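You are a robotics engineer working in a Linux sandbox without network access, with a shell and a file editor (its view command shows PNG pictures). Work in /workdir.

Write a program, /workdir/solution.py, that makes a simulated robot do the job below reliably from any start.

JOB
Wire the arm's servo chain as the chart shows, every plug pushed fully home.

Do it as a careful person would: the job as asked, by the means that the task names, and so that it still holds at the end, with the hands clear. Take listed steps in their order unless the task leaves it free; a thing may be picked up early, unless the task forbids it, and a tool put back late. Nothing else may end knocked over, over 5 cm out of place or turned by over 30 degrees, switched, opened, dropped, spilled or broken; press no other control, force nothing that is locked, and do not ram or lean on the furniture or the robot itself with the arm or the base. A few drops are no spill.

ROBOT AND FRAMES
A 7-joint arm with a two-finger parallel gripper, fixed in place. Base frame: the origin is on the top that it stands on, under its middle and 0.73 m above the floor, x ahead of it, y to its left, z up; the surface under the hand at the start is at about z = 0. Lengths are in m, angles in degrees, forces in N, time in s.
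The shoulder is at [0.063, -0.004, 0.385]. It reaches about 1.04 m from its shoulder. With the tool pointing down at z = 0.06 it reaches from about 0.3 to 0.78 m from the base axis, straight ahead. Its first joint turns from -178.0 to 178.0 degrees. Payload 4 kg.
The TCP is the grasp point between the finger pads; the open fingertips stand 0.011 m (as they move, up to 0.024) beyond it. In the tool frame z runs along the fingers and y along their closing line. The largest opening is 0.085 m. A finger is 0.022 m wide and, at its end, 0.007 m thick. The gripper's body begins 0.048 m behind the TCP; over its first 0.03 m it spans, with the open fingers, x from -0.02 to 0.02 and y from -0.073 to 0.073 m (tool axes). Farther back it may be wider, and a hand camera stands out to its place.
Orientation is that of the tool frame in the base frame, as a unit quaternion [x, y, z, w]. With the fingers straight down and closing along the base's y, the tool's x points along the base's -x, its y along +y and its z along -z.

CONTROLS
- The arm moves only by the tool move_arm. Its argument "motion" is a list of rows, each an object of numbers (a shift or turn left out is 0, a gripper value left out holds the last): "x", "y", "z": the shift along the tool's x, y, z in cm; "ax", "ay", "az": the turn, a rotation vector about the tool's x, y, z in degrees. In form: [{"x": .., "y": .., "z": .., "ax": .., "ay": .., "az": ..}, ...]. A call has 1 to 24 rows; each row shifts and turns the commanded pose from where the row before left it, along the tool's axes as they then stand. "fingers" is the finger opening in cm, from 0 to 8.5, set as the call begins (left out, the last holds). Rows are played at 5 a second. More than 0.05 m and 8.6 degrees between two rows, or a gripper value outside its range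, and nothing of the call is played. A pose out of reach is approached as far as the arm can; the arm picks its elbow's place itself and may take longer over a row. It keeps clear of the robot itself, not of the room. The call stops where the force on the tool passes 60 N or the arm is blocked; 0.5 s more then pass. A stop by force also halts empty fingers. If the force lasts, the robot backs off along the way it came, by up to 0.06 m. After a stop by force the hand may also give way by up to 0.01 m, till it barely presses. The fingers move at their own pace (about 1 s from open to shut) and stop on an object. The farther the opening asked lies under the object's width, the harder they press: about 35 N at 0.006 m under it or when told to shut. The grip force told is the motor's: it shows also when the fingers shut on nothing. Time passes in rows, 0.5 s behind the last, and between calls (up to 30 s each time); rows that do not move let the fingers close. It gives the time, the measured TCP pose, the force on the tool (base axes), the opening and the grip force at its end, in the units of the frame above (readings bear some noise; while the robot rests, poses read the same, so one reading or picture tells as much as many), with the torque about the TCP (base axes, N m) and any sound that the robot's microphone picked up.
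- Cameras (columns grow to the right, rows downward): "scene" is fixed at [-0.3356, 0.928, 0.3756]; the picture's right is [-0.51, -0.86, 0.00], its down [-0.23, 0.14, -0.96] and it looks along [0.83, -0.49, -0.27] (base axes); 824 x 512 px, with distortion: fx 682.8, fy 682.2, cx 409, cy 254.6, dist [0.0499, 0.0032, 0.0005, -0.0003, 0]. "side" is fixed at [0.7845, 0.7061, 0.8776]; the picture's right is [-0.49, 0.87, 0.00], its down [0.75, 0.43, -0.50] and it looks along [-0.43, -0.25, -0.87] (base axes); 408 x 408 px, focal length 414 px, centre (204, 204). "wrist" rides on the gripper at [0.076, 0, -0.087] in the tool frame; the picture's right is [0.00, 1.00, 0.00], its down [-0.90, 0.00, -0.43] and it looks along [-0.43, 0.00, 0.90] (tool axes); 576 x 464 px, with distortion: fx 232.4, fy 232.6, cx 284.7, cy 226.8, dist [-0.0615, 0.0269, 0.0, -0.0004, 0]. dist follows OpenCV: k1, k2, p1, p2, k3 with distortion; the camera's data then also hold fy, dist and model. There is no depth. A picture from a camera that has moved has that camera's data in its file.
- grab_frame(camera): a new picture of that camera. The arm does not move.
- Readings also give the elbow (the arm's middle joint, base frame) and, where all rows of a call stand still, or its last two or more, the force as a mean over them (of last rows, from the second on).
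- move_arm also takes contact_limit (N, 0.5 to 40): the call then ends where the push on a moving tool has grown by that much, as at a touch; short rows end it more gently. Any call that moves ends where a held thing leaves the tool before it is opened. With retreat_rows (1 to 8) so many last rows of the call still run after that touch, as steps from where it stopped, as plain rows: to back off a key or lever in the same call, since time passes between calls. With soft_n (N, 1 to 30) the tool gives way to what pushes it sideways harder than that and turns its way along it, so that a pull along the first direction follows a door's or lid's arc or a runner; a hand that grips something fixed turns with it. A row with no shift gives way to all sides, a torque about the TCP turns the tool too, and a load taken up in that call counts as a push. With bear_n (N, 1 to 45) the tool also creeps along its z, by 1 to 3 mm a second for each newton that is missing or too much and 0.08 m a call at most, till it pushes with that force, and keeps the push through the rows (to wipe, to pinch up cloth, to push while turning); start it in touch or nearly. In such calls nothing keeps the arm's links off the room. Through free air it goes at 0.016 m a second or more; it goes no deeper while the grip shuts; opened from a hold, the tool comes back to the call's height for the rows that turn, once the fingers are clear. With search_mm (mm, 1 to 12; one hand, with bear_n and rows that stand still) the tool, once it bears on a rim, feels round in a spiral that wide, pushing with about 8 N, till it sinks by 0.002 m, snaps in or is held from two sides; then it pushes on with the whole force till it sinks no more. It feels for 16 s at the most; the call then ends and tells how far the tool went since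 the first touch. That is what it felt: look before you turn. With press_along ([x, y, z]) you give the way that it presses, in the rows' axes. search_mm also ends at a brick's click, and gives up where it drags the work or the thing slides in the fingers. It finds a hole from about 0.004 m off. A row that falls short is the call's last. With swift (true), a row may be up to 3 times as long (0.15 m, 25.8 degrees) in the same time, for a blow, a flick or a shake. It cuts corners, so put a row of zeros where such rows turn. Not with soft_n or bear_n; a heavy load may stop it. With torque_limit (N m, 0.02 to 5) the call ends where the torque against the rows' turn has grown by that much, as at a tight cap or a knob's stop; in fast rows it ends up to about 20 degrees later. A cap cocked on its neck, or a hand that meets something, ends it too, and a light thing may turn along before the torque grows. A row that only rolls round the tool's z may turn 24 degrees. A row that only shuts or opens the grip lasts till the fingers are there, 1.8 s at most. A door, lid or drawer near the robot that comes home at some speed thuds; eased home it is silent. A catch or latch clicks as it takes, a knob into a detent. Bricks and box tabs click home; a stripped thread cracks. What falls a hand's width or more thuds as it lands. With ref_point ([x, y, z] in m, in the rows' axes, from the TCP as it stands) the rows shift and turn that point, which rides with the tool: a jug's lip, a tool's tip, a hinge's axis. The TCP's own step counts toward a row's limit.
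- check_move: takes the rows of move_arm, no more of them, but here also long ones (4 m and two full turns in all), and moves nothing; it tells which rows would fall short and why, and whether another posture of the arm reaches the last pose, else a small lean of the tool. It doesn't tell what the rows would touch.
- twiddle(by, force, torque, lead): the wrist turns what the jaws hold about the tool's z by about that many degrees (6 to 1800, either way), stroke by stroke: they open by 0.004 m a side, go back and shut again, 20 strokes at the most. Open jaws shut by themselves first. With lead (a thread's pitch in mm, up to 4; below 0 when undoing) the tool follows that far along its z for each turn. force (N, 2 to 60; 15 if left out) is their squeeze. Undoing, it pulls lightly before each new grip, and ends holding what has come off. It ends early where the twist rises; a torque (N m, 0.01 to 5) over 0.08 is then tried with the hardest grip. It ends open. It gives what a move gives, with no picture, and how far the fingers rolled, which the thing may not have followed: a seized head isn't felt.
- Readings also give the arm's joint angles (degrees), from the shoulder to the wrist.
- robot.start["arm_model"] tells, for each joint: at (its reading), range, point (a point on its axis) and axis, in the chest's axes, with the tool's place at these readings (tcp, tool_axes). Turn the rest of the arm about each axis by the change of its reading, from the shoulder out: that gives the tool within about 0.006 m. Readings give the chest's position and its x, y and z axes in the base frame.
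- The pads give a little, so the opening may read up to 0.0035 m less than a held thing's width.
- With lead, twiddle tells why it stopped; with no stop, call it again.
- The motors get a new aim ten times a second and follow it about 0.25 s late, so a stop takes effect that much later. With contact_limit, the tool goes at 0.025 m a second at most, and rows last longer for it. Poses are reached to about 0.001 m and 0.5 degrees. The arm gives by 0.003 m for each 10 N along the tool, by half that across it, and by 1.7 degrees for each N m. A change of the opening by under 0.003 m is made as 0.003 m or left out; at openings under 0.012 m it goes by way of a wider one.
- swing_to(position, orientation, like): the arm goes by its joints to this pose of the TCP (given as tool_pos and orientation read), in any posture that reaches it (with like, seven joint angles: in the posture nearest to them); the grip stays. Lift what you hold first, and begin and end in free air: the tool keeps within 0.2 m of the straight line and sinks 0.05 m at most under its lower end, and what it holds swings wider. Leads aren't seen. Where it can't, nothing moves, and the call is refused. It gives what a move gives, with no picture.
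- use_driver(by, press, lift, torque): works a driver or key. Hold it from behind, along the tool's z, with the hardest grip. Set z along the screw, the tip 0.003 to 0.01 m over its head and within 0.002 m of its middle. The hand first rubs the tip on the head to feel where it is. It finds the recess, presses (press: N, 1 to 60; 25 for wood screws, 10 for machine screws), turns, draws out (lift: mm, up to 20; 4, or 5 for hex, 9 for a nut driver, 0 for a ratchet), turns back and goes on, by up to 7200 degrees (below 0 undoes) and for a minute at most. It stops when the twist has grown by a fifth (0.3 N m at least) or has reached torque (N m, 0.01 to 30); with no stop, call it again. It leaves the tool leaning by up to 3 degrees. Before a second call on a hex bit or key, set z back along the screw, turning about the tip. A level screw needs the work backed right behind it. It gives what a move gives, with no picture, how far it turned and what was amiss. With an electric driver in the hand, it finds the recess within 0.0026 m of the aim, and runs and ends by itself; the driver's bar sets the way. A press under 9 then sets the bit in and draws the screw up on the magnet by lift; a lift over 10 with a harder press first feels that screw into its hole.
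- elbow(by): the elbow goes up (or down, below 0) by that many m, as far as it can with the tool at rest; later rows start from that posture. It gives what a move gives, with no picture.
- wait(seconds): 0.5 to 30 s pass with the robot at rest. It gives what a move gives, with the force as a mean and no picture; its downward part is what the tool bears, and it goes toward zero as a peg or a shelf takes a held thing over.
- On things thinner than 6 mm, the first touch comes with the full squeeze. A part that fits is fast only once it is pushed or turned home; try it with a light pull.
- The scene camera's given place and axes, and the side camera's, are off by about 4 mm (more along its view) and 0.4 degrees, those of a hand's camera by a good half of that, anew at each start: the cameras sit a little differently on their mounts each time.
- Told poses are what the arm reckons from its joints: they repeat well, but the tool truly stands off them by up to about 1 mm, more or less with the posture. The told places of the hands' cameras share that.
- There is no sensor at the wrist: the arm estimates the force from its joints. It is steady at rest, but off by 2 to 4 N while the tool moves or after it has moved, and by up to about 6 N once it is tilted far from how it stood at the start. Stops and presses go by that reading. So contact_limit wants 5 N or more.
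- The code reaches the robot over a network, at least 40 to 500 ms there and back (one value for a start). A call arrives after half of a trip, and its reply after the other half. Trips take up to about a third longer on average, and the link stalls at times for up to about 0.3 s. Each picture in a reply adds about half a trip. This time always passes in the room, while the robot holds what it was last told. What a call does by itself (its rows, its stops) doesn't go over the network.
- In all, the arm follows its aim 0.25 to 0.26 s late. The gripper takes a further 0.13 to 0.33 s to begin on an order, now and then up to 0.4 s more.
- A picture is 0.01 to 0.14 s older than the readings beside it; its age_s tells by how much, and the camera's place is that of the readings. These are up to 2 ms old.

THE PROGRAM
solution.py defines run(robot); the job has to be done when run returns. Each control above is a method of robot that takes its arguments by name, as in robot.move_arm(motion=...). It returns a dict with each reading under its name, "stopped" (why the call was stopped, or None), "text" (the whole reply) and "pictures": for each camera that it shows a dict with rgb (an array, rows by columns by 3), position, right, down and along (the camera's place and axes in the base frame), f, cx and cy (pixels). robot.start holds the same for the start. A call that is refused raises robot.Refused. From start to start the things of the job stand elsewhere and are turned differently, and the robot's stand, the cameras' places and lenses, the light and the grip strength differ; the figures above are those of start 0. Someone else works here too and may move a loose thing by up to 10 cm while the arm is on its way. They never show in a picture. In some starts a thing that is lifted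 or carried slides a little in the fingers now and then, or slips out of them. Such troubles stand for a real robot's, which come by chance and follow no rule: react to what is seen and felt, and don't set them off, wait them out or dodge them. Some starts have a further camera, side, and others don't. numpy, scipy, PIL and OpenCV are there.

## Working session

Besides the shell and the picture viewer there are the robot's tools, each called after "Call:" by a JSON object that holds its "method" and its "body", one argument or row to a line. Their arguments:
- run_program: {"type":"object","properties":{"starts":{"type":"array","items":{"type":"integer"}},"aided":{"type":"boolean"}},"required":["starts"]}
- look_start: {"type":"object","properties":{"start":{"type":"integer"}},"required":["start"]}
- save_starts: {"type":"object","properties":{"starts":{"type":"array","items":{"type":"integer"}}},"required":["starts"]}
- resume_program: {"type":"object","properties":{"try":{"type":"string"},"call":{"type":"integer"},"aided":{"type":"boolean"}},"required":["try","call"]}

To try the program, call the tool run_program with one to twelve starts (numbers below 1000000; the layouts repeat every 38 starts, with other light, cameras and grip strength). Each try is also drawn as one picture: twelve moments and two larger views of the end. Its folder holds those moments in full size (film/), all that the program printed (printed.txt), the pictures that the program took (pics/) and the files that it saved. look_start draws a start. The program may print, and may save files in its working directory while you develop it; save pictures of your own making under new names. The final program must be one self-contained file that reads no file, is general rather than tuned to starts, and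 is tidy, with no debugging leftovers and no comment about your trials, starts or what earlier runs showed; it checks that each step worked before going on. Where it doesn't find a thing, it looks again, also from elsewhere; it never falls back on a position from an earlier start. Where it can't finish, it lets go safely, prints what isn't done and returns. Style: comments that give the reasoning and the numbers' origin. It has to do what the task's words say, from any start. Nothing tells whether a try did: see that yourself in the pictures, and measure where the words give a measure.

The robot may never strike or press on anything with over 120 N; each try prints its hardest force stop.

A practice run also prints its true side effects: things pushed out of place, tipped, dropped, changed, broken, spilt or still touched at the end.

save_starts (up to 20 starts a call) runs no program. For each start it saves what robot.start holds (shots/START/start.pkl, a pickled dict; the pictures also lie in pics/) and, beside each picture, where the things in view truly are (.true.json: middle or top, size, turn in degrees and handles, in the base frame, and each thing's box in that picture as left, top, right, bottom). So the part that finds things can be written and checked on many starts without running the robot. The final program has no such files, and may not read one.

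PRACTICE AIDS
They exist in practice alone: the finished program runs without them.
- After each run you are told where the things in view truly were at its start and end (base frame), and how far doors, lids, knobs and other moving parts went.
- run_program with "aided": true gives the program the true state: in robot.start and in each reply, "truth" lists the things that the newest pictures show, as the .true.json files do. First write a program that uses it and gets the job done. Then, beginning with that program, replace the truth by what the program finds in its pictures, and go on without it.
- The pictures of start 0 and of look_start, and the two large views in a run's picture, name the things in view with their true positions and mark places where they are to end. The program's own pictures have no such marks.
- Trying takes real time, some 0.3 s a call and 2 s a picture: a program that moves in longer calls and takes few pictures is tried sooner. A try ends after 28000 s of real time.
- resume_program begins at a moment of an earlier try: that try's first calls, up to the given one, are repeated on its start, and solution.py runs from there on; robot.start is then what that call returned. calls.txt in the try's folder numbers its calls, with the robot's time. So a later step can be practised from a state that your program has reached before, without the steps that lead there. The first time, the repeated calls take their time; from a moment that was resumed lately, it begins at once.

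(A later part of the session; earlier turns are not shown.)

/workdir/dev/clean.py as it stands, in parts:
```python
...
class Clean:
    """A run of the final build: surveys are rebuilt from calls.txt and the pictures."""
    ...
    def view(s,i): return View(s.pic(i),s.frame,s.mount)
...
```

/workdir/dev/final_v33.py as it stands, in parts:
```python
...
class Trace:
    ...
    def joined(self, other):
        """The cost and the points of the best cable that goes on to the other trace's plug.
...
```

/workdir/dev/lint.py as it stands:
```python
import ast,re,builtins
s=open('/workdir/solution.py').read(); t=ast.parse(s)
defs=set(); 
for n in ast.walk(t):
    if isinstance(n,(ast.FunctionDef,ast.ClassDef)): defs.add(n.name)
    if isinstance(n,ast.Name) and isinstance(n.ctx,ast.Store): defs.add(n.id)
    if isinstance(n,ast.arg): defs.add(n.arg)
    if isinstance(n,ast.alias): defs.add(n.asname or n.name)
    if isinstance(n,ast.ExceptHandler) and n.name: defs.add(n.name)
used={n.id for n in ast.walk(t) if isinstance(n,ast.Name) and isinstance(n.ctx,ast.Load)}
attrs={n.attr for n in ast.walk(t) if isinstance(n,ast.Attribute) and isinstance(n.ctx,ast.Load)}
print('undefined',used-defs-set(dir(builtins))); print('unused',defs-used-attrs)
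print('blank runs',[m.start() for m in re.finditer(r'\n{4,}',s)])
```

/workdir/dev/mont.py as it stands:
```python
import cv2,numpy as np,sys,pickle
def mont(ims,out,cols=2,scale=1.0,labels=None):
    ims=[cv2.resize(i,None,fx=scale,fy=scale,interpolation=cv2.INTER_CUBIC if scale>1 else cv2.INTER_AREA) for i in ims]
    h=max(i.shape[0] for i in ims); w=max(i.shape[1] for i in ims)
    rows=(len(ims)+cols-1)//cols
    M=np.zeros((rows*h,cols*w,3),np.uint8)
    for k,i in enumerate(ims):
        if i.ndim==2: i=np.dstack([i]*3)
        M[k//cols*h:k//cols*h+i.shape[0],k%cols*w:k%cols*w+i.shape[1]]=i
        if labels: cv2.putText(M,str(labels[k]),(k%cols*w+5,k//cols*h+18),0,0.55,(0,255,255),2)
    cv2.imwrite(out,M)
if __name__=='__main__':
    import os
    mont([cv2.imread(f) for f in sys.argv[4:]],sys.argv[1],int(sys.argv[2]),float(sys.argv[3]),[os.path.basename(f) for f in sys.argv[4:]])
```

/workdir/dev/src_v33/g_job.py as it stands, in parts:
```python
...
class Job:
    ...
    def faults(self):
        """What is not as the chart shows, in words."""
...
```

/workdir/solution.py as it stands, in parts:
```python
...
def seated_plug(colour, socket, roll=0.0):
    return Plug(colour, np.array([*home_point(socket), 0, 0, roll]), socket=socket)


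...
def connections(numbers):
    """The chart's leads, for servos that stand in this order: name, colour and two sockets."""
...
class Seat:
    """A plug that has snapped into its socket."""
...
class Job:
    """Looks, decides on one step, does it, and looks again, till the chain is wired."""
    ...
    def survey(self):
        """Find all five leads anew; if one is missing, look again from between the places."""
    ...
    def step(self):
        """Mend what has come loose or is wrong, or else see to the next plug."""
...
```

View /workdir/m.png

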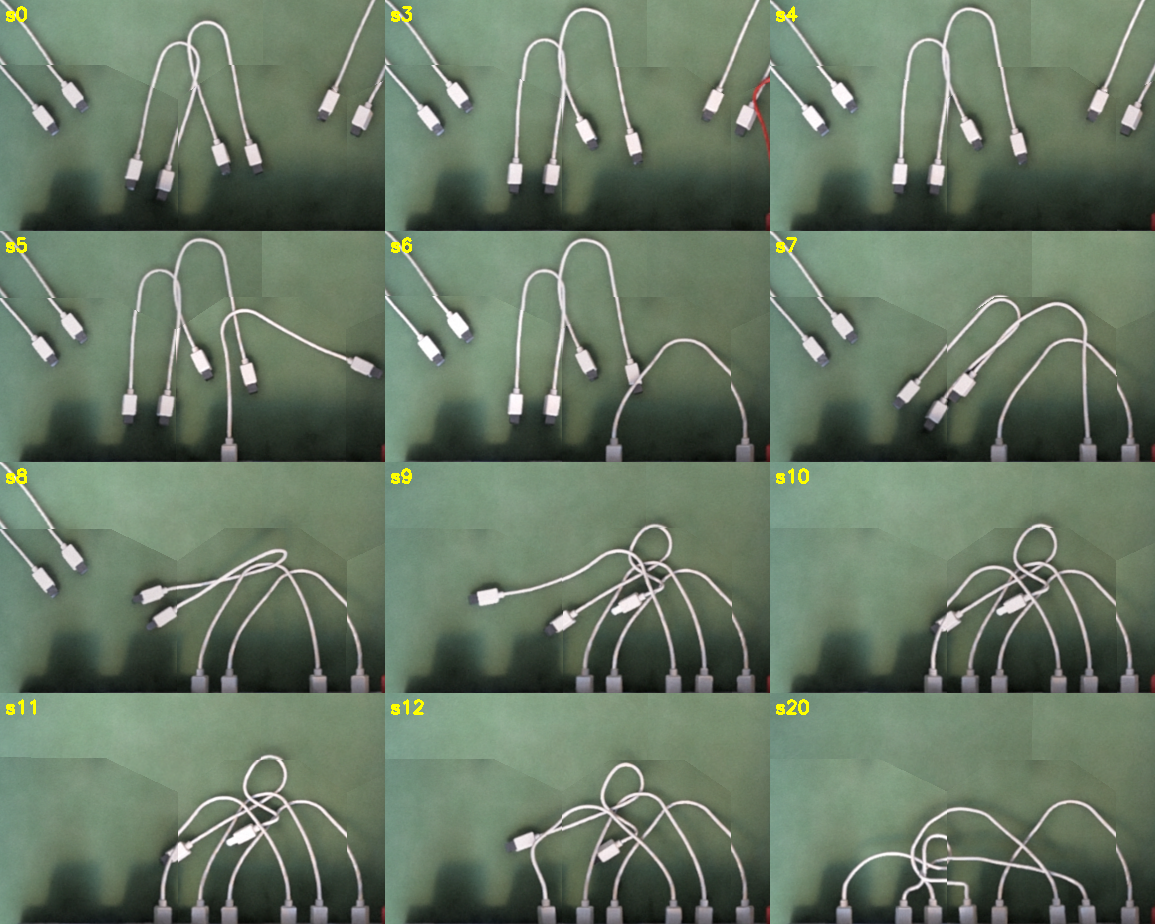

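```bash
cd /workdir && sed -n 1420,1512p solution.py && sed -n 1786,1922p solution.py
```

```text
@dataclass
class Seat:
    """A plug that has snapped into its socket."""
    plug: Plug
    hold: np.ndarray  # the tool's pose that pushed it home
    gap: float = 0.0  # by how much it seems to stand out
    undisturbed: bool = True  # no lead was handled since it was last pushed

    @property
    def looks_home(self):
        """Glare adds up to 3.5 mm to the gap; the last of the way is told by feel alone."""
        return self.gap < 0.004


class Job:
    """Looks, decides on one step, does it, and looks again, till the chain is wired."""

    # The hand camera's place and the hand's pitch in degrees: a row straight over the
    # sockets and a row over the bench's edge, so that most places are seen from three sides.
    SURVEY = [(0.05, 0.04, 0.30, -10), (0.24, 0.13, 0.32, -3), (0.05, 0.26, 0.30, -10),
              (0.24, 0.39, 0.32, -3), (0.05, 0.48, 0.30, -10)]
    GUARD = 8  # N: above the force reading's drift, and about what pulls a plug out
    ON_SIDE = 0.01545  # the fingers read 15.9 mm across an upright plug, 15.0 on its side
    OVER_PLUG = 0.017 * UP  # lifts the fingertips from a hold to above a lying plug
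    PATIENCE = 24  # steps in a row that bring no further plug home: eight rounds of tries

    def __init__(self, arm, chart):
        self.arm, self.chart = arm, chart
        self.partner = {a: b for _, _, pair in chart for a, b in (pair, pair[::-1])}
        self.seats = {}  # by socket, in the order that they were filled
        self.joined = set()  # sockets that were seen to have one cable with their partner
        self.plugs, self.leads, self.views = [], [], []  # as of the last survey
        self.tries = collections.Counter()  # by socket: all steps taken for it
        self.picks = collections.Counter()  # by socket: picks since its plug was last shifted
        self.swung = set()  # leads whose loop was laid aside, by their place in the row

    # -- looking

    def survey(self):
        """Find all five leads anew; if one is missing, look again from between the places."""
        arm, findings = self.arm, []
        for offset in ((0, 0, 0), (0.05, 0.07, -0.03), (0.02, -0.08, -0.02)):
            views = []
            for *eye, pitch in self.SURVEY if arm.goal[1] < RAIL_MIDDLE else self.SURVEY[::-1]:
                pose = arm.drawn_in(camera_pose(np.add(eye, offset), 0.0, np.radians(pitch)))
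                arm.move(pose, fingers=WIDE_OPEN)
                views.append(arm.look())
            plugs, leads = [], []
            for colour in NOSE:
                evidence = Evidence(views, colour)
                if not findings:
                    self.check_seats(evidence)
                seated = [seat.plug for seat in self.seats.values() if seat.plug.colour == colour]
                count = sum(kind == colour for _, kind, _ in self.chart)
                found, paired = find_leads(evidence, seated, self.leads, count)
                plugs += found
                leads += paired
            missing = len(self.chart) - len(leads) + (self.mismatched(leads) is not None)
            costs = [lead.cost for lead in leads] + [2.5 * UNPAIRED] * missing
            findings.append((sum(costs), plugs, leads, views))
            if max(costs) < 2 * UNPAIRED:
                break
        _, self.plugs, self.leads, self.views = min(findings, key=lambda finding: finding[0])
        self.joined &= set(self.seats)
        for _, _, pair in self.chart:
            if any(lead.sockets == set(pair) for lead in self.leads):
                self.joined.update(pair)

    def check_seats(self, evidence):
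        """Note how far each seated plug stands out, and forget those that have come out."""
        for socket, seat in list(self.seats.items()):
            plug = seat.plug
            if plug.colour == evidence.colour:
                outline = Outline(evidence, plug.pose[:3], 0.0007)
                seat.gap = standing_out(evidence, plug)
                # The contrast is 0.55 to 0.95 with a plug, and about 0 without.
                if outline.contrast(shifted(plug.pose, (seat.gap, 0, 0))) < 0.3:
                    print(f"The plug has come out of socket {socket}.")
                    del self.seats[socket]

    def mismatched(self, leads):
        """The later of two seats that should be joined but hold two different leads, or None."""
        halves = [lead.sockets for lead in leads]
        for socket in reversed(self.seats):
            if {socket} in halves and {self.partner[socket]} in halves:
                return self.seats[socket]
        return None

    def around(self, *own):
        return Surroundings(self.plugs, self.leads, *own)

    def open_ends(self):
        """For each lead that is not wired yet: it, and its loose plugs with their sockets."""
        for lead in self.leads:
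            if len(lead.sockets) == 1:
                seated, loose = sorted(lead.plugs, key=lambda plug: plug.socket is None)
                if self.partner[seated.socket] not in self.seats:
                    yield lead, [(loose, self.partner[seated.socket])]
        for colour in NOSE:
            leads = [lead for lead in self.leads
                     if lead.plugs[0].colour == colour and not lead.sockets]
            pairs = [pair for _, kind, pair in self.chart
                     if kind == colour and self.seats.keys().isdisjoint(pair)]
            # The white leads are all alike, so each goes to the sockets that it lies nearest to.
            ways = np.subtract.outer([sum(plug.pose[1] for plug in lead.plugs) for lead in leads],
                                     [SOCKET_Y[list(pair)].sum() for pair in pairs])
            for i, j in zip(*optimize.linear_sum_assignment(ways ** 2)):
                yield leads[i], socket_ends(leads[i], pairs[j])

    def next_swing(self):
        """A lead drags along what lies on it, so crossed loops are parted before the wiring.

        Returns the hold and the end pose of the next swing, or None. Each lead is swung once.
        """
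        plans = []
        for place, lead in enumerate(sorted(self.leads, key=lambda lead: lead.middle[1])):
            others = [other for other in self.leads if other is not lead]
            if not self.seats and place not in self.swung and any(map(lead.crosses, others)):
                plan = plan_swing(self.arm, Surroundings(self.plugs, others, *lead.plugs), lead)
                if plan is not None and plan[0] < 1.0:
                    plans.append((*plan, place))
        if not plans:
            return None
        _, grasp, end, place = min(plans, key=lambda plan: plan[0])
        self.swung.add(place)
        return grasp, end

    def next_move(self):
        """The lead, plug and socket to go on with.

        The chart says what is joined to what, not when. So a begun lead is finished, and
        of the others one comes first whose loop will not lie over loose plugs. Each plug
        so covered costs 1, and the other costs are weighed against that.
        """
        def effort(around, plug, socket):
            grasp = plan_pick(self.arm, around, plug, socket)
            return 2.0 if grasp is None else min(grasp.cost, 2.0)

        choices = []
        for lead, ends in self.open_ends():
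            others = [other for other in self.leads if other is not lead]
            loose = np.array([plug.pose[1] for other in others for plug in other.plugs
                              if plug.socket is None])
            # Of leads that still lie across each other, the one with the shorter way goes first.
            crossed = any(lead.crosses(other) for other in others if not other.sockets)
            dragging = crossed * max(abs(plug.pose[1] - SOCKET_Y[socket]) for plug, socket in ends)
            for (plug, socket), (mate, last) in zip(ends, ends[::-1]):
                low, high = sorted(SOCKET_Y[[socket, self.partner[socket]]])
                # The jaws need 30 mm beside a plug.
                cost = ramp(np.minimum(loose - low, high - loose), -0.03, 0.01).sum()
                cost += 0.3 * effort(self.around(plug), plug, socket)
                cost += 0.4 * max(self.tries[socket] - 1, 0)  # a shift and a pick are usual
                if mate is plug:
                    cost -= 2.0
                else:
                    # Once the lead is tied, its second plug is hard to shift.
                    plugs = self.plugs + [seated_plug(plug.colour, socket)]
                    then = Surroundings(plugs, self.leads, plug, mate)
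                    cost += 0.6 * max(effort(then, second, last)
                                      for second in (mate, left_behind(mate, socket)))
                    # The first plug must not end over the second, nor pass it and twist the loop.
                    apart = (mate.pose[1] - SOCKET_Y[socket]) * np.sign(last - socket)
                    cost += ramp(apart, 0.055, 0.025) + ramp(apart, 0.0, -0.02) - apart
                    cost += 12 * dragging
                choices.append((cost, lead, plug, socket))
        if not choices:
            raise Retry("a lead was not found")
        return min(choices, key=lambda choice: choice[0])[1:]

    def faults(self):
        """What is not as the chart shows, in words."""
        faults = []
        for name, _, pair in self.chart:
            if not self.seats.keys() >= set(pair):
                faults.append(f"{name} is not plugged in")
            elif not all(self.seats[socket].looks_home for socket in pair):
                faults.append(f"a plug of {name} is not fully home")
            elif not self.joined >= set(pair):
                faults.append(f"the cable of {name} could not be followed from end to end")
        return faults

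    def disturbed(self):
        return [seat for _, seat in sorted(self.seats.items()) if not seat.undisturbed]

    def step(self):
        """Mend what has come loose or is wrong, or else see to the next plug."""
        proud = [seat for seat in self.seats.values() if not seat.looks_home]
        wrong = self.mismatched(self.leads)
        if proud and not proud[0].undisturbed:
            self.push_again(proud[0])
        elif proud or wrong is not None:
            self.pull_out(wrong or proud[0])
        elif (swing := self.next_swing()) is not None:
            self.lay_aside(*swing, lift=0.01)  # just off the cable under it
        elif not self.faults():
            # A tug on a cable can draw a plug out by 1 mm, which is too little to be seen.
            for seat in self.disturbed():
                self.push_again(seat)
        else:
            lead, plug, socket = self.next_move()
            for seat in self.seats.values():
                seat.undisturbed = False
            self.tries[socket] += 1
            self.plug_in(lead, plug, socket)

    def work(self):
        most, setbacks = 0, 0
        self.survey()
        while setbacks < self.PATIENCE and (self.faults() or self.disturbed()):
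            try:
                self.step()
            except Retry as reason:
                print(f"Looking again: {reason}.")
            self.survey()
            setbacks = 0 if len(self.seats) > most else setbacks + 1
            most = max(most, len(self.seats))


def run(robot):
    arm, job = Arm(robot), None
    try:
        job = Job(arm, connections(locate_rail(arm)))
        job.work()
    except (Trouble, robot.Refused) as reason:
        print(f"Stopped: {reason}.")
        arm.withdraw()
    faults = job.faults() if job else ["nothing is wired"]
    print(f"Not done: {'; '.join(faults)}." if faults else "The chain is wired, all plugs home.")
```

```bash
cd /workdir && cat mk.sh && ls dev | tr '\n' ' ' && echo && grep -ln "resume\|Seat(" dev/*.py | grep -v final_ ; sed -n 1609,1785p solution.py; sed -n 1343,1400p solution.py
```

```text
cd /workdir
if [ "$1" = final ]; then cat src/[a-y]_*.py > solution.py; else cat src/[a-y]_*.py dev/hook.py > solution.py; fi
python -m pyflakes solution.py 2>/dev/null; python -c "import ast;ast.parse(open('solution.py').read())"
b1.py b_few.py b_last.py base.py body_pull.py clean.py ev.py final_v32.py final_v33.py gaps_015_start1.pkl gaps_026_start12.pkl geo.py hook.py lib.py lint.py mkres.py mkres2.py mont.py o0.txt o1.txt rails.pkl railset.py run_collect.py sol.py src_v14 src_v22 src_v26 src_v27 src_v28 src_v29 src_v30 src_v31 src_v32 src_v33 sv.py t1.py t10.py t11.py t12.py t13.py t14.py t15.py t16.py t17.py t18.py t19.py t2.py t20.py t21.py t22.py t23.py t3.py t30.py t31.py t32.py t33.py t34.py t35.py t36.py t37.py t38.py t39.py t4.py t40.py t41.py t42.py t43.py t5.py t50.py t50_0.pkl t50_9.pkl t51.py t52.py t52_0.pkl t52_1.pkl t53.py t53_0.pkl t53_1.pkl t54.py t54_0.pkl t54_1.pkl t55.py t56.py t57.py t58.py t58_0.pkl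 t58_1.pkl t59.py t6.py t60.py t61.py t62.py t63.pkl t63.py t64.py t65.py t66.py t67.py t68.py t69.py t7.py t8.py t9.py top.py x1.py x2.py 
dev/mkres.py
dev/mkres2.py
dev/sol.py
dev/t43.py
    def plug_in(self, lead, seen, socket):
        """Take a loose plug to a socket and push it home; if it is hemmed in, only shift it."""
        arm, around = self.arm, self.around(seen)
        # After two failures the same grasp is unlikely to do better.
        grasp = plan_pick(arm, around, seen, socket) if self.picks[socket] < 2 else None
        # A hand that leans far holds a plug by its top alone, and it tilts under the push.
        # So such a plug is first dragged nearer.
        if grasp is not None and self.tries[socket] == 1 and grasp.leans_far(seen):
            grasp = None
        if grasp is not None:
            self.picks[socket] += 1
            plug = self.look_closely(seen, grasp.pose)
            grasp = plan_pick(arm, around, plug, socket)
        if grasp is None:
            self.picks[socket] = 0
            self.shift(lead, seen)
            return
        seat = seat_pose(arm, around, plug, grasp.pose, socket)
        self.take(grasp)
        # The plug lies in the hand as the hand really stood, but centred between the pads.
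        missed = (arm.pose - grasp.pose)[:3] @ tool_axes(grasp.pose) * (1, 0, 1)
        seat = shifted(seat, tool_axes(seat) @ missed)
        # Out as the jaws came in, but never nose first, and back from under any cable.
        tail = heading(plug.pose[3])
        out = grasp.entry - min(grasp.entry @ tail, 0.0) * tail
        free = shifted(grasp.pose, out + around.over_nose(plug, out) * tail + 0.001 * UP)
        free = arm.drawn_in(free)
        front = shifted(seat, (NOSE[plug.colour] + 0.012, 0, 0))
        rise = around.carry_height(free, front)
        way_out = [grasp.way_in[1], shifted(grasp.pose, out), free,
                   shifted(free, max(rise - plug.pose[2] - out[2], 0) * UP)]
        if plug.colour == "white" and arm.opening < self.ON_SIDE:
            self.turn_over(lead, plug, grasp.pose, way_out)
            raise Retry("the plug lay on its side")
        over_front = shifted(front, (rise - SOCKET_Z) * UP)
        carried = arm.move(*way_out, over_front, front, contact_limit=self.GUARD)
        self.expect_plug("the plug slipped out of the fingers")
        seat = self.push_home(seat, socket, plug.colour, around) if carried else None
        if seat is not None:
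            self.seats[socket] = Seat(seated_plug(plug.colour, socket, seat[5]), seat)
            self.let_go(NARROW)
            return
        # Lay it back where it was, to take it afresh.
        above = arm.goal.copy()
        above[2] = max(above[2], way_out[-1][2])
        arm.move(above, way_out[-1], shifted(free, -out[2] * UP), contact_limit=self.GUARD)
        self.let_go(grasp.opening)
        raise Retry("the plug did not go in as it was held" if carried else "the cable was caught")

    def turn_over(self, lead, plug, hold, way_out):
        """Right a held plug that lay on its side, as it does where its loop stands on edge.

        Drawn away from its mate the loop lies flat, and let go just over the bench the
        plug follows it. Which side is its top does not show, so the hand leans by turns.
        """
        arm, mate = self.arm, lead.mate(plug)
        ends = []
        for cost, moved in free_places(arm, self.around(plug), lead, plug):
            apart = min(np.linalg.norm(moved.pose[:2] - mate.pose[:2]), 0.12)
            ends.append((cost - 15 * apart, carried_to(hold, plug, moved)))
        end = min(ends, key=lambda end: end[0], default=(0.0, hold))[1]
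        roll = np.radians(30) * (-1) ** self.tries.total()
        low = arm.drawn_in(hand_pose(fingertips(end) + 0.014 * UP, end[3], end[4], roll, NARROW))
        over = np.array([*low[:2], way_out[-1][2], *low[3:]])
        arm.move(*way_out, over, low, contact_limit=self.GUARD)
        self.let_go(0.04)

    def push_home(self, seat, socket, colour, around):
        """Push the held plug in till it snaps; the pose that did it, or None with it drawn back."""
        arm, nose = self.arm, NOSE[colour]
        tip = socket_point(socket) - (nose, 0, 0)
        # The socket takes a nose that is up to 2 mm off and 4 degrees askew.
        offsets = ((0, 0), (0, 0), (0, 0.003), (0, -0.003), (0.002, 0), (-0.002, 0))
        for attempt, offset in enumerate(offsets):
            if attempt == 1:
                seat = self.square_up(seat, socket, around)
            aim = shifted(seat, (0, *offset))
            before = shifted(aim, (nose + 0.005, 0, 0))
            arm.move(before, step=0.01)
            aim[1:3] += (arm.goal - arm.pose)[1:3]  # against the cable's pull
            outcome, gap = self.press(aim, nose, rim=nose - 0.0022)
            # A plug that is tilted in the fingers wedges; rocked the right way it slides on.
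            for pitch in np.radians([6, -6, 12]):
                if outcome == "stuck":
                    outcome, gap = self.press(rocked(aim, tip, pitch), gap)
            if outcome == "stuck" and nose - gap > 0.008:
                outcome, gap = self.press_afresh(seat, gap)
            if outcome == "home":
                return seat
            arm.move(before, step=0.008)
            if outcome == "slid" or (outcome == "stuck" and attempt):
                break
        return None

    def square_up(self, seat, socket, around):
        """Press the plug flat on the bench, as it may have tilted or slid in the fingers.

        Returns the pose that seats it as it then lies in the hand.
        """
        arm, low = self.arm, plan_squaring(self.arm, around, seat, socket)
        if low is None:
            return seat
        high = shifted(low, (SOCKET_Z + 0.004 - BODY_HALF[2]) * UP)
        arm.move(high, contact_limit=self.GUARD)
        arm.move(low, step=0.01, contact_limit=15)
        arm.grip(arm.opening - 0.0022)  # a seventh of the full squeeze lets it turn in the pads
        arm.move(shifted(low, -0.0035 * UP), step=0.004, pressing=True)
        arm.grip(0.0)
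        seat = shifted(seat, tool_axes(seat) @ tool_axes(low).T @ UP * (arm.pose[2] - low[2]))
        arm.move(high, shifted(seat, (0.03, 0, 0)), step=0.02)
        self.expect_plug("the plug slipped out of the fingers")
        return seat

    def press(self, seat, gap, rim=np.inf):
        """Push ever harder over this gap to the seat and ease off; the outcome and the gap left.

        The plug ends "home", "blocked" with a gap over `rim`, "stuck" inside the socket,
        or it has "slid" back between the pads.
        """
        arm, outcome = self.arm, "stuck"
        idle = arm.force[0]
        goal = shifted(seat, (gap, 0, 0))
        # A plug needs up to 24 N and some friction; from about 30 N on it slides in the pads.
        for wanted in (13, 18, 23, 27, 30):
            # The arm gives 0.7 mm and tips by 0.09 degrees for each N.
            goal[0] -= 0.0007 * max(wanted - (arm.force[0] - idle), 2)
            goal[4] = seat[4] + np.radians(0.09) * wanted * (wanted > 13)
            arm.move(goal.copy(), step=0.004, pressing=True)
            gap = arm.pose[0] - seat[0]
            if arm.hears("snap"):
                outcome = "home"
            elif arm.force[0] - idle > 13 and gap > rim:
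                outcome = "blocked"
            elif gap < -0.003:
                outcome = "slid"
            if outcome != "stuck":
                break
        arm.move(shifted(seat, (gap, 0, 0)), step=0.005, pressing=True)
        return outcome, gap

    def press_afresh(self, seat, gap):
        """Let go of a plug that is in deep enough to stay, hold it anew and press again."""
        arm, gap = self.arm, max(gap, 0.003)
        arm.grip(PLUG_WIDTH + 0.004)
        arm.move(shifted(seat, (gap, 0, 0)), step=0.005)
        arm.grip(0.0)
        self.expect_plug("the plug fell out of the socket")
        return self.press(seat, gap)

    def take_seated(self, seat):
        """Hold a plug that is in its socket."""
        hold = Grasp(shifted(seat.hold, (seat.gap, 0, 0)), NARROW, PLUG_WIDTH, 0.0, np.zeros(3))
        grasp = self.around(seat.plug).entered(self.arm, hold, SOCKET_Z + BODY_HALF[2])
        if grasp.cost == np.inf:
            grasp = hold  # the touch stops the hand if there is no room
        self.hover(grasp)
        self.take(grasp)

    def push_again(self, seat):
        """Push a plug that may have been drawn out a little; it snaps, or was home already."""
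        seat.undisturbed = True
        self.take_seated(seat)
        self.press(seat.hold, seat.gap)
        self.let_go(NARROW)

    def pull_out(self, seat):
        """Draw a plug out of its socket and lay it down in front."""
        self.take_seated(seat)
        out = shifted(self.arm.goal, (0.04, 0, 0))
        self.arm.move(out, step=0.008)
        del self.seats[seat.plug.socket]
        down = shifted(out, (0.02, 0, BODY_HALF[2] + 0.003 - SOCKET_Z))
        self.arm.move(down, contact_limit=self.GUARD)
        self.let_go(NARROW)

    # -- deciding

def read_rail(arm, rough, side):
    """Measure the rail from near by and work in its frame; the servos' numbers, or None."""
    arm.use_frame(rough)
    pictures = []
    for along, yaw in zip(np.linspace(0.06, 0.46, 5), side * np.radians([30, -30, 0, 30, -30])):
        # From 0.21 m, half way between above and in front.
        eye = (0, along, SOCKET_Z) + 0.21 * np.sqrt(0.5) * (heading(yaw) + UP)
        arm.move(arm.drawn_in(camera_pose(eye, yaw, np.radians(25))))
        pictures.append(arm.picture())
    measured = measure_rail(pictures, rough)
    if measured is None:
        return None
    arm.use_frame(measured[0])
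    arm.mount = measured[1]
    return read_servo_numbers([View(picture, *measured) for picture in pictures])


def locate_rail(arm):
    """Find the rail, looking all round if need be, and return the servos' numbers."""
    views = [View(picture, on_hand=name == "wrist")
             for name, picture in arm.robot.start["pictures"].items()]
    bearing, yaw = np.arctan2(arm.goal[1], arm.goal[0]), arm.goal[3]
    for attempt, swing in enumerate(np.radians([0, 0, 45, -45, -90, 90])):
        # At 0.33 m the fingers pass over the chart, which is 0.265 m high.
        high = shifted(arm.goal, max(0.33 - arm.goal[2], 0.0) * UP)
        arm.move(arm.drawn_in(high), fingers=WIDE_OPEN)
        if attempt:
            arm.use_frame(np.zeros(3))
            arm.move(np.array([*(0.5 * heading(bearing + swing) + 0.4 * UP), yaw + swing, 0, 0]))
            views.append(View(arm.picture()))
        guess = find_rail(views, least=0.15)
        if guess is None:
            continue
        # The hand comes down only once a picture of the whole rail from above bears the
        # guess out. There the rail scores 0.6 or more, and the chart 0.15 at the most.
        side = (-1) ** attempt
        arm.use_frame(guess)
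        arm.move(arm.drawn_in(camera_pose((0.09, 0.18 + 0.07 * side, 0.41))))
        arm.raise_elbow()
        views.append(View(arm.picture()))
        rough = find_rail(views[-1:], least=0.4)
        numbers = None if rough is None else read_rail(arm, rough, side)
        if numbers is not None:
            return numbers
    raise Trouble("the rail's sockets or the servos' numbers could not be made out")


def connections(numbers):
    """The chart's leads, for servos that stand in this order: name, colour and two sockets."""
    inlet = {number: BUS_SOCKET + 1 + 2 * place for place, number in enumerate(numbers)}
    chart = [("battery DC to controller DC", "red", DC_SOCKETS),
             ("BUS to 1 IN", "white", (BUS_SOCKET, inlet[1]))]
    for number in (1, 2, 3):
        name = f"{number} OUT to {number + 1} IN"
        chart.append((name, "white", (inlet[number] + 1, inlet[number + 1])))
    return chart
```

```bash
cd /workdir && sed -n 780,835p runs/049_start230/calls.txt | tr '\n' ';'; nproc; sed -n 830,972p solution.py
```

```text
780 2679.1 s move_arm;781 2679.3 s grab_frame;782 2681.1 s move_arm;783 2681.2 s grab_frame;784 2683.3 s move_arm;785 2683.4 s grab_frame;786 2685.3 s move_arm;787 2685.4 s grab_frame;788 2687.3 s move_arm;789 2687.5 s grab_frame;790 2720.0 s move_arm;791 2720.9 s elbow;792 2721.0 s grab_frame;793 2722.2 s move_arm;794 2722.2 s grab_frame;795 2725.5 s move_arm;796 2729.5 s move_arm;797 2730.9 s move_arm;798 2737.7 s move_arm;799 2738.6 s move_arm;800 2740.0 s move_arm;801 2741.3 s move_arm;802 2742.3 s move_arm;803 2743.5 s move_arm;804 2744.5 s move_arm;805 2750.4 s move_arm;806 2752.1 s move_arm;807 2752.3 s grab_frame;808 2754.2 s move_arm;809 2754.3 s grab_frame;810 2756.3 s move_arm;811 2756.4 s grab_frame;812 2758.4 s move_arm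;813 2758.5 s grab_frame;814 2760.4 s move_arm;815 2760.5 s grab_frame;816 2791.9 s move_arm;817 2792.0 s grab_frame;818 2793.9 s move_arm;819 2794.0 s grab_frame;820 2796.0 s move_arm;821 2796.1 s grab_frame;822 2798.2 s move_arm;823 2798.3 s grab_frame;824 2800.7 s move_arm;825 2800.8 s grab_frame;826 2832.8 s move_arm;827 2832.9 s grab_frame;828 2835.6 s move_arm;829 2835.7 s grab_frame;830 2838.3 s move_arm;831 2838.4 s grab_frame;832 2840.3 s move_arm;833 2840.4 s grab_frame;834 2842.3 s move_arm;835 2842.4 s grab_frame;2
        model = robot.start["arm_model"]
        points = np.array(model["point"])
        self.shoulder_in_base = points[1] + robot.start["chest position"]
        self.hand_length = np.linalg.norm(points[5] - model["tcp"])
        # 12 mm short of a straight elbow, where the arm still follows well in all directions.
        self.stretch = (np.linalg.norm(points[3] - points[1])
                        + np.linalg.norm(points[5] - points[3]) - 0.012)
        self.goal = np.zeros(6)  # `pose` counts the yaw's whole turns from the goal's
        self.goal = self.pose

    def use_frame(self, frame):
        """Work in the frame at this base pose from now on."""
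        in_base = placed(self.frame, self.goal[None, :3])
        yaw = self.goal[3] + self.frame[2] - frame[2]
        self.goal = np.array([*seen_from(frame, in_base)[0], yaw, *self.goal[4:]])
        self.frame = np.asarray(frame, float)
        # Count the yaw's whole turns as the last joint does, to keep it off its stops.
        ahead = np.radians(self.reply["joint angles"][6]) - self.last_joint(self.goal)
        self.goal[3] += ahead - wrap(ahead)

    @property
    def pose(self):
        """The measured pose; `goal` is the commanded one, which the next rows start from."""
        position = seen_from(self.frame, np.array([self.reply["tool_pos"]]))[0]
        axes = turn_z(-self.frame[2]) @ Rotation.from_quat(self.reply["orientation"]).as_matrix()
        yaw, roll, pitch = Rotation.from_matrix(axes @ FINGERS_DOWN).as_euler("ZXY")
        return np.array([*position, self.goal[3] + wrap(yaw - self.goal[3]), pitch, roll])

    @property
    def force(self):
        return turn_z(-self.frame[2]) @ self.reply["ft_force"]

    @property
    def opening(self):
        return self.reply["grip_width"]

    @property
    def shoulder(self):
        return seen_from(self.frame, self.shoulder_in_base[None])[0]

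    def overreach(self, pose):
        """By how much a pose lies beyond the arm's stretch (below 0: within it)."""
        wrist = pose[:3] - self.hand_length * tool_axes(pose)[:, 2]
        return np.linalg.norm(wrist - self.shoulder) - self.stretch

    def last_joint(self, pose):
        """The last joint's angle with the elbow on top: the yaw less the arm's bearing."""
        x, y, _ = pose[:3] - self.shoulder
        return pose[3] - np.arctan2(y, x)

    def reaches(self, pose):
        """Whether the arm gets to a pose with its last joint 10 degrees short of its stops."""
        return self.overreach(pose) <= 0 and abs(self.last_joint(pose)) < np.radians(165)

    def drawn_in(self, pose):
        """The pose, shifted level towards the shoulder as far as it takes to reach it."""
        while self.overreach(pose) > 0:
            inward = (self.shoulder - pose[:3]) * (1, 1, 0)
            pose = shifted(pose, 0.005 * inward / np.linalg.norm(inward))
        return pose

    def move(self, *poses, step=0.04, fingers=None, contact_limit=None, rest=0, pressing=False):
        """Go through the poses in straight lines; False if the arm was stopped.

        Rows are relative, so small errors add up. Unless the arm is `pressing` and gives
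        way, a part of what it is off by is therefore taken into account.
        """
        rows, here = [], self.goal
        for pose in poses:
            change = pose - here
            # A row may hold 0.05 m and 8.6 degrees.
            length, angle = np.linalg.norm(change[:3]), np.abs(change[3:]).sum()
            count = int(max(length / step, angle / np.radians(8))) + 1
            for _ in range(count):
                axes, there = tool_axes(here), here + change / count
                shift = 100 * axes.T @ (there - here)[:3]
                turn = Rotation.from_matrix(axes.T @ tool_axes(there)).as_rotvec(degrees=True)
                rows.append(dict(zip(ROW_KEYS, map(float, [*shift, *turn]))))
                here = there
        rows += [{"x": 0.0}] * rest
        options = {}
        if fingers is not None:
            options["fingers"] = float(100 * fingers)
        if contact_limit is not None:
            options["contact_limit"] = contact_limit
        self.heard = []
        for first in range(0, len(rows), MOST_ROWS):
            self.reply = self.robot.move_arm(motion=rows[first:first + MOST_ROWS], **options)
            lines = self.reply["text"].splitlines()
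            self.heard += [line for line in lines if line.startswith("heard")]
            if self.reply["stopped"]:
                self.goal = self.pose
                return False
        self.goal = here
        if poses and not pressing:
            self.goal = here + 0.3 * (self.pose - here)
        return True

    def raise_elbow(self):
        """The elbow wanders to one side as the hand goes to and fro; put it back on top."""
        for _ in range(4):
            low = self.reply["elbow"][2]
            self.reply = self.robot.elbow(by=0.3)
            if self.reply["elbow"][2] < low + 0.01:
                break

    def grip(self, opening):
        return self.move(fingers=opening, rest=1)

    def withdraw(self):
        """Let go of anything held and rise, gently, to above the modules."""
        self.goal = self.pose
        self.grip(np.clip(self.opening, NARROW, WIDE_OPEN))
        self.move(shifted(self.goal, max(CLEAR_HEIGHT - self.goal[2], 0.0) * UP), contact_limit=10)

    def hears(self, sound):
        return any(sound in line for line in self.heard)

    def picture(self):
        return self.robot.grab_frame(camera="wrist")["pictures"]["wrist"]

    def look(self):
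        return View(self.picture(), self.frame, self.mount)


# ---------------------------------------------------------------------------- planning

# Plans are ranked by costs that stand for risk: 0 for a square grasp in the open, about 1
# for one that may well fail, and infinite for one that would hit something.

FINGERTIP = 0.0235  # beyond the TCP, at the openings used here
# The hand's outline at heights above the fingertips: its half width across the closing
# line, and how far it stands out beyond a pad along that line.
HAND_HEIGHTS = np.array([0.0, 0.025, 0.037, 0.044, 0.050, 0.070, 0.087])
HAND_ACROSS = np.array([0.011, 0.011, 0.0135, 0.0135, 0.0195, 0.0195, 0.0375])
HAND_BEYOND = np.array([0.007, 0.010, 0.016, 0.025, 0.033, 0.045, 0.050])
RAIL_EDGES = np.vstack([grid([x], np.arange(-0.05, 0.58, 0.004), [z]) for x, z in
                        ((RAIL_FRONT, 0.008), (0.0, 0.03), (0.0, 0.052), (0.0, MODULE_TOP))])
PLUG_WIDTH = 2 * BODY_HALF[1]
ROOMY = PLUG_WIDTH + 0.016  # the opening for a plug in the open
UNHOOKING_LIFT = 0.03  # a plug's height, and as much again for the droop of one held by its cable
```

```bash
cd /workdir && cat dev/mkres2.py; sed -n 1124,1177p solution.py; sed -n 818,831p solution.py; cat dev/lib.py | head -30
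```

```text
# usage: mkres2.py CLEANRUN DEVRUN sockets body.py -> solution.py that restores these seats
from clean import *
import subprocess
c=Clean(sys.argv[1]); r=Run(sys.argv[2]); e=r.surveys[-1]
state=dict(frame=c.frame.tolist(),mount=c.mount.tolist(),chart=e['chart'],seats={int(k):(col,q.tolist(),e['holds'][k].tolist()) for k,(col,q) in e['seated'].items() if str(k) in sys.argv[3]})
subprocess.run(['sh','/workdir/mk.sh'])
body=open(sys.argv[4]).read() if len(sys.argv)>4 else 'def body(job,arm,say): job.work()\n'
open('/workdir/solution.py','a').write('\nSTATE=%r\n'%state+body+'''
def EXPERIMENT(env):
    global _run
    def _r(robot):
        arm=Arm(robot); arm.use_frame(STATE['frame']); arm.mount=np.array(STATE['mount']); arm.goal[3]=wrap(arm.goal[3])
        job=Job(arm,STATE['chart'])
        for k,(c,q,h) in STATE['seats'].items(): job.seats[k]=Seat(Plug(c,np.array(q),socket=k),np.array(h))
        body(job,arm,env['say']); print(job.faults())
    _run=_r
''')
def home_point(socket):
    """Where the middle of a plug is when it is home in this socket."""
    return socket_point(socket) + (BODY_HALF[0], 0, 0)


def seated_plug(colour, socket, roll=0.0):
    return Plug(colour, np.array([*home_point(socket), 0, 0, roll]), socket=socket)


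def seat_pose(arm, around, plug, hold, socket):
    """The tool pose that has the plug, taken at `hold`, home in a socket; None if there is none.

    The pads centre a plug and square it, but its pitch stays as it was taken.
    """
    in_hand = (plug.pose[:3] - hold[:3]) @ tool_axes(hold) * (1, 0, 1)
    # The red plug's pin is round, so the hand may lean about it to reach farther.
    rolls = sorted(np.radians(spread(24, 3)), key=abs)
    for roll in rolls if plug.colour == "red" else [0.0]:
        pose = np.array([*home_point(socket), 0.0, hold[4] - plug.pose[4], roll])
        pose = shifted(pose, -tool_axes(pose) @ in_hand)
        if arm.reaches(shifted(pose, (0.04, 0, 0))):
            return pose if around.hard_gap(pose, NARROW) > 0.001 else None
    return None


def rocked(seat, pivot, pitch):
    """The seat's pose, pitched about a point."""
    pose = seat + (0, 0, 0, 0, pitch, 0)
    pose[:3] = pivot + tool_axes(pose) @ tool_axes(seat).T @ (seat[:3] - pivot)
    return pose


def plan_pick(arm, around, plug, socket):
    """The best grasp that takes the plug from where it lies into the socket, or None."""
    grasps = []
    rolls = spread(18, 6) if plug.colour == "red" else [0]  # a keyed plug must lie square
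    # The pads sit behind the body's middle, so that they stay clear of the module's face.
    for roll, pitch, along, opening in itertools.product(
            np.radians(rolls), np.radians([0, -6, 6, -12, 12]),
            (0.004, 0.008), (ROOMY, NARROW, PLUG_WIDTH + 0.006)):
        pose = hand_pose(plug.point(along), *(plug.pose[3:] + (0, pitch, roll)), opening)
        # Square on and with the pads on most of the body, the plug stays put under the push.
        shallow = fingertips(pose)[2] - plug.point(along)[2] + 0.0025
        cost = (3 * abs(roll) + abs(pitch) + 400 * shallow + 200 * (along - 0.004)
                + 20 * (ROOMY - opening))
        if opening > PLUG_WIDTH * (1 + abs(roll)) + 0.003:
            grasps.append(Grasp(pose, opening, PLUG_WIDTH, cost))
    best, top = NO_GRASP, plug_points(plug)[:, 2].max()
    for grasp in sorted(grasps, key=by_cost):
        if grasp.cost < best.cost and seat_pose(arm, around, plug, grasp.pose, socket) is not None:
            best = min(best, around.entered(arm, grasp, top), key=by_cost)
    return None if best is NO_GRASP else best


    return shifted(pose, -tool_axes(pose) @ CAMERA_IN_TOOL)


class Arm:
    """Moves the tool between poses of the working frame and keeps the last readings."""

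    def __init__(self, robot):
        self.robot = robot
        self.frame = np.zeros(3)
        self.mount = np.zeros(6)
        self.reply = robot.start
        self.heard = []
        model = robot.start["arm_model"]
        points = np.array(model["point"])
import glob,sys,pickle,time,json
sys.path.insert(0,'/workdir/dev')
from mont import mont
_src=''.join(open(f).read() for f in sorted(glob.glob('/workdir/src/[a-y]_*.py')))
open('/workdir/dev/sol.py','w').write(_src)
import sol
from sol import *
def true_plugs(truths,frame):
    out={}
    for t in truths:
        if not t: continue
        for th in (t if isinstance(t,list) else t['things']):
            if th['name'] in('bus plug','power plug'):
                c=seen_from(frame,np.array([th['centre']]))[0]; yaw=wrap(np.radians(th['yaw']-90)-frame[2])
                c=c+heading(yaw)*(0.0025 if th['name']=='bus plug' else 0.001)
                out[tuple(th['centre'])]=('white' if th['name']=='bus plug' else 'red',c,yaw,th['tilt'],th['size'],th['foot_top_z'])
    return list(out.values())
def draw_plug(im,v,pose,col=(0,0,255),sc=1,off=(0,0)):
    p=Plug('white',pose); c=grid([-1,1],[-1,1],[-1,1])
    px=((v.project(pose[:3]+(c*BODY_HALF)@p.axes.T)-off+0.5)*sc-0.5)
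    if np.abs(px).max()>5000: return
    for i,j in itertools.combinations(range(8),2):
        if np.abs(c[i]-c[j]).sum()==2: cv2.line(im,tuple((px[i]*16).astype(int)),tuple((px[j]*16).astype(int)),col,1,cv2.LINE_AA,4)
def crop(v,c,half=24,sc=5,img=None):
    o=np.round(v.project(c)).astype(int)-half
    src=np.clip(v.rgb[...,::-1],0,255) if img is None else np.dstack([img]*3)*255
    src=cv2.copyMakeBorder(src.astype(np.uint8),200,200,200,200,0)
    o=np.clip(o,-200,500)
    return cv2.resize(src[o[1]+200:o[1]+200+2*half,o[0]+200:o[0]+200+2*half],None,fx=sc,fy=sc,interpolation=cv2.INTER_CUBIC),o
import os
```

```bash
cd /workdir && python - <<'E'
p='src/g_job.py'
s=open(p).read()
old="""                self.joined.update(pair)

"""
new="""                self.joined.update(pair)
        # With every plug in, the one cable that is lost among the others has no other
        # two sockets left to join.
        if self.all_in() and len(self.joined) == len(self.seats) - 2:
            self.joined = set(self.seats)

"""
assert s.count(old)==1
s=s.replace(old,new)
old="""    def disturbed(self):
"""
new="""    def all_in(self):
        return len(self.seats) == len(self.partner)

    def disturbed(self):
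"""
assert s.count(old)==1
s=s.replace(old,new)
old="        elif not self.faults():\n"
new="        elif self.all_in() and self.disturbed():\n"
assert s.count(old)==1
s=s.replace(old,new)
open(p,'w').write(s)
E
cat src/[a-y]_*.py > dev/final_v34.py; diff dev/final_v33.py dev/final_v34.py
```

```text
1488a1489,1492
>         # With every plug in, the one cable that is lost among the others has no other
>         # two sockets left to join.
>         if self.all_in() and len(self.joined) == len(self.seats) - 2:
>             self.joined = set(self.seats)
1875a1880,1882
>     def all_in(self):
>         return len(self.seats) == len(self.partner)
> 
1889c1896
<         elif not self.faults():
---
>         elif self.all_in() and self.disturbed():
```

```bash
cd /workdir && sh mk.sh final && cmp solution.py dev/final_v34.py && python dev/lint.py && awk 'length>100' solution.py | wc -l && cd dev && time timeout 400 python - <<'E'
from clean import *
r=Clean('049_start230')
class Fake:
    goal=np.zeros(6); i=293
    def drawn_in(s,p): return p
    def move(s,*a,**k): return True
    def look(s):
        s.i+=1; return r.view(s.i-1)
job=Job(Fake(),connections([1,3,2,4]))
print(job.chart)
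for k in range(10):
    job.seats[k]=Seat(seated_plug('red' if k<2 else 'white',k),np.zeros(6),undisturbed=(k==9))
job.survey()
print([ (l.sockets,round(l.cost,2)) for l in job.leads], job.joined, job.faults(), [round(s.gap*1000,1) for s in job.seats.values()])
job.push_again=lambda seat:(print('push again',seat.plug.socket),setattr(seat,'undisturbed',True))
job.step(); print(job.faults(), job.disturbed())
E
```

```text
undefined set()
unused {'_', 'run', '__init__'}
blank runs []
0
[('battery DC to controller DC', 'red', (0, 1)), ('BUS to 1 IN', 'white', (2, 3)), ('1 OUT to 2 IN', 'white', (4, 7)), ('2 OUT to 3 IN', 'white', (8, 5)), ('3 OUT to 4 IN', 'white', (6, 9))]
[({2, 5}, np.float64(7.08)), ({9, 4}, np.float64(10.57)), ({3, 7}, np.float64(35.75)), ({8, 6}, 50.0), ({0, 1}, np.float64(9.52))] {0, 1} ['the cable of BUS to 1 IN could not be followed from end to end', 'the cable of 1 OUT to 2 IN could not be followed from end to end', 'the cable of 2 OUT to 3 IN could not be followed from end to end', 'the cable of 3 OUT to 4 IN could not be followed from end to end'] [np.float64(0.0), np.float64(0.0), np.float64(0.5), np.float64(1.5), np.float64(2.3), np.float64(0.0), np.float64(0.0), np.float64(1.2), np.float64(0.5), np.float64(0.5)]
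push again 0
push again 1
push again 2
push again 3
push again 4
push again 5
push again 6
push again 7
push again 8
['the cable of BUS to 1 IN could not be followed from end to end', 'the cable of 1 OUT to 2 IN could not be followed from end to end', 'the cable of 2 OUT to 3 IN could not be followed from end to end', 'the cable of 3 OUT to 4 IN could not be followed from end to end'] []
real	2m10.023s
user	2m52.309s
sys	0m1.313s
```

```bash
cd /workdir/dev && time timeout 400 python - <<'E'
from clean import *
r=Clean('049_start230')
class Fake:
    goal=np.zeros(6); i=293
    def drawn_in(s,p): return p
    def move(s,*a,**k): return True
    def look(s):
        s.i+=1; return r.view(s.i-1)
job=Job(Fake(),connections([2,1,3,4]))
print([c[2] for c in job.chart])
for k in range(10):
    job.seats[k]=Seat(seated_plug('red' if k<2 else 'white',k),np.zeros(6),undisturbed=(k==9))
job.joined=set(range(8))
job.survey()
print([l.sockets for l in job.leads], job.joined, job.faults())
job.push_again=lambda seat:(print('push again',seat.plug.socket,end='; '),setattr(seat,'undisturbed',True))
job.step(); print(job.faults(), job.disturbed())
E
```

```text
[(0, 1), (2, 5), (6, 3), (4, 7), (8, 9)]
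[{2, 5}, {9, 4}, {3, 7}, {8, 6}, {0, 1}] {0, 1, 2, 3, 4, 5, 6, 7, 8, 9} []
push again 0; push again 1; push again 2; push again 3; push again 4; push again 5; push again 6; push again 7; push again 8; [] []
real	2m19.243s
user	3m5.162s
sys	0m1.310s
```

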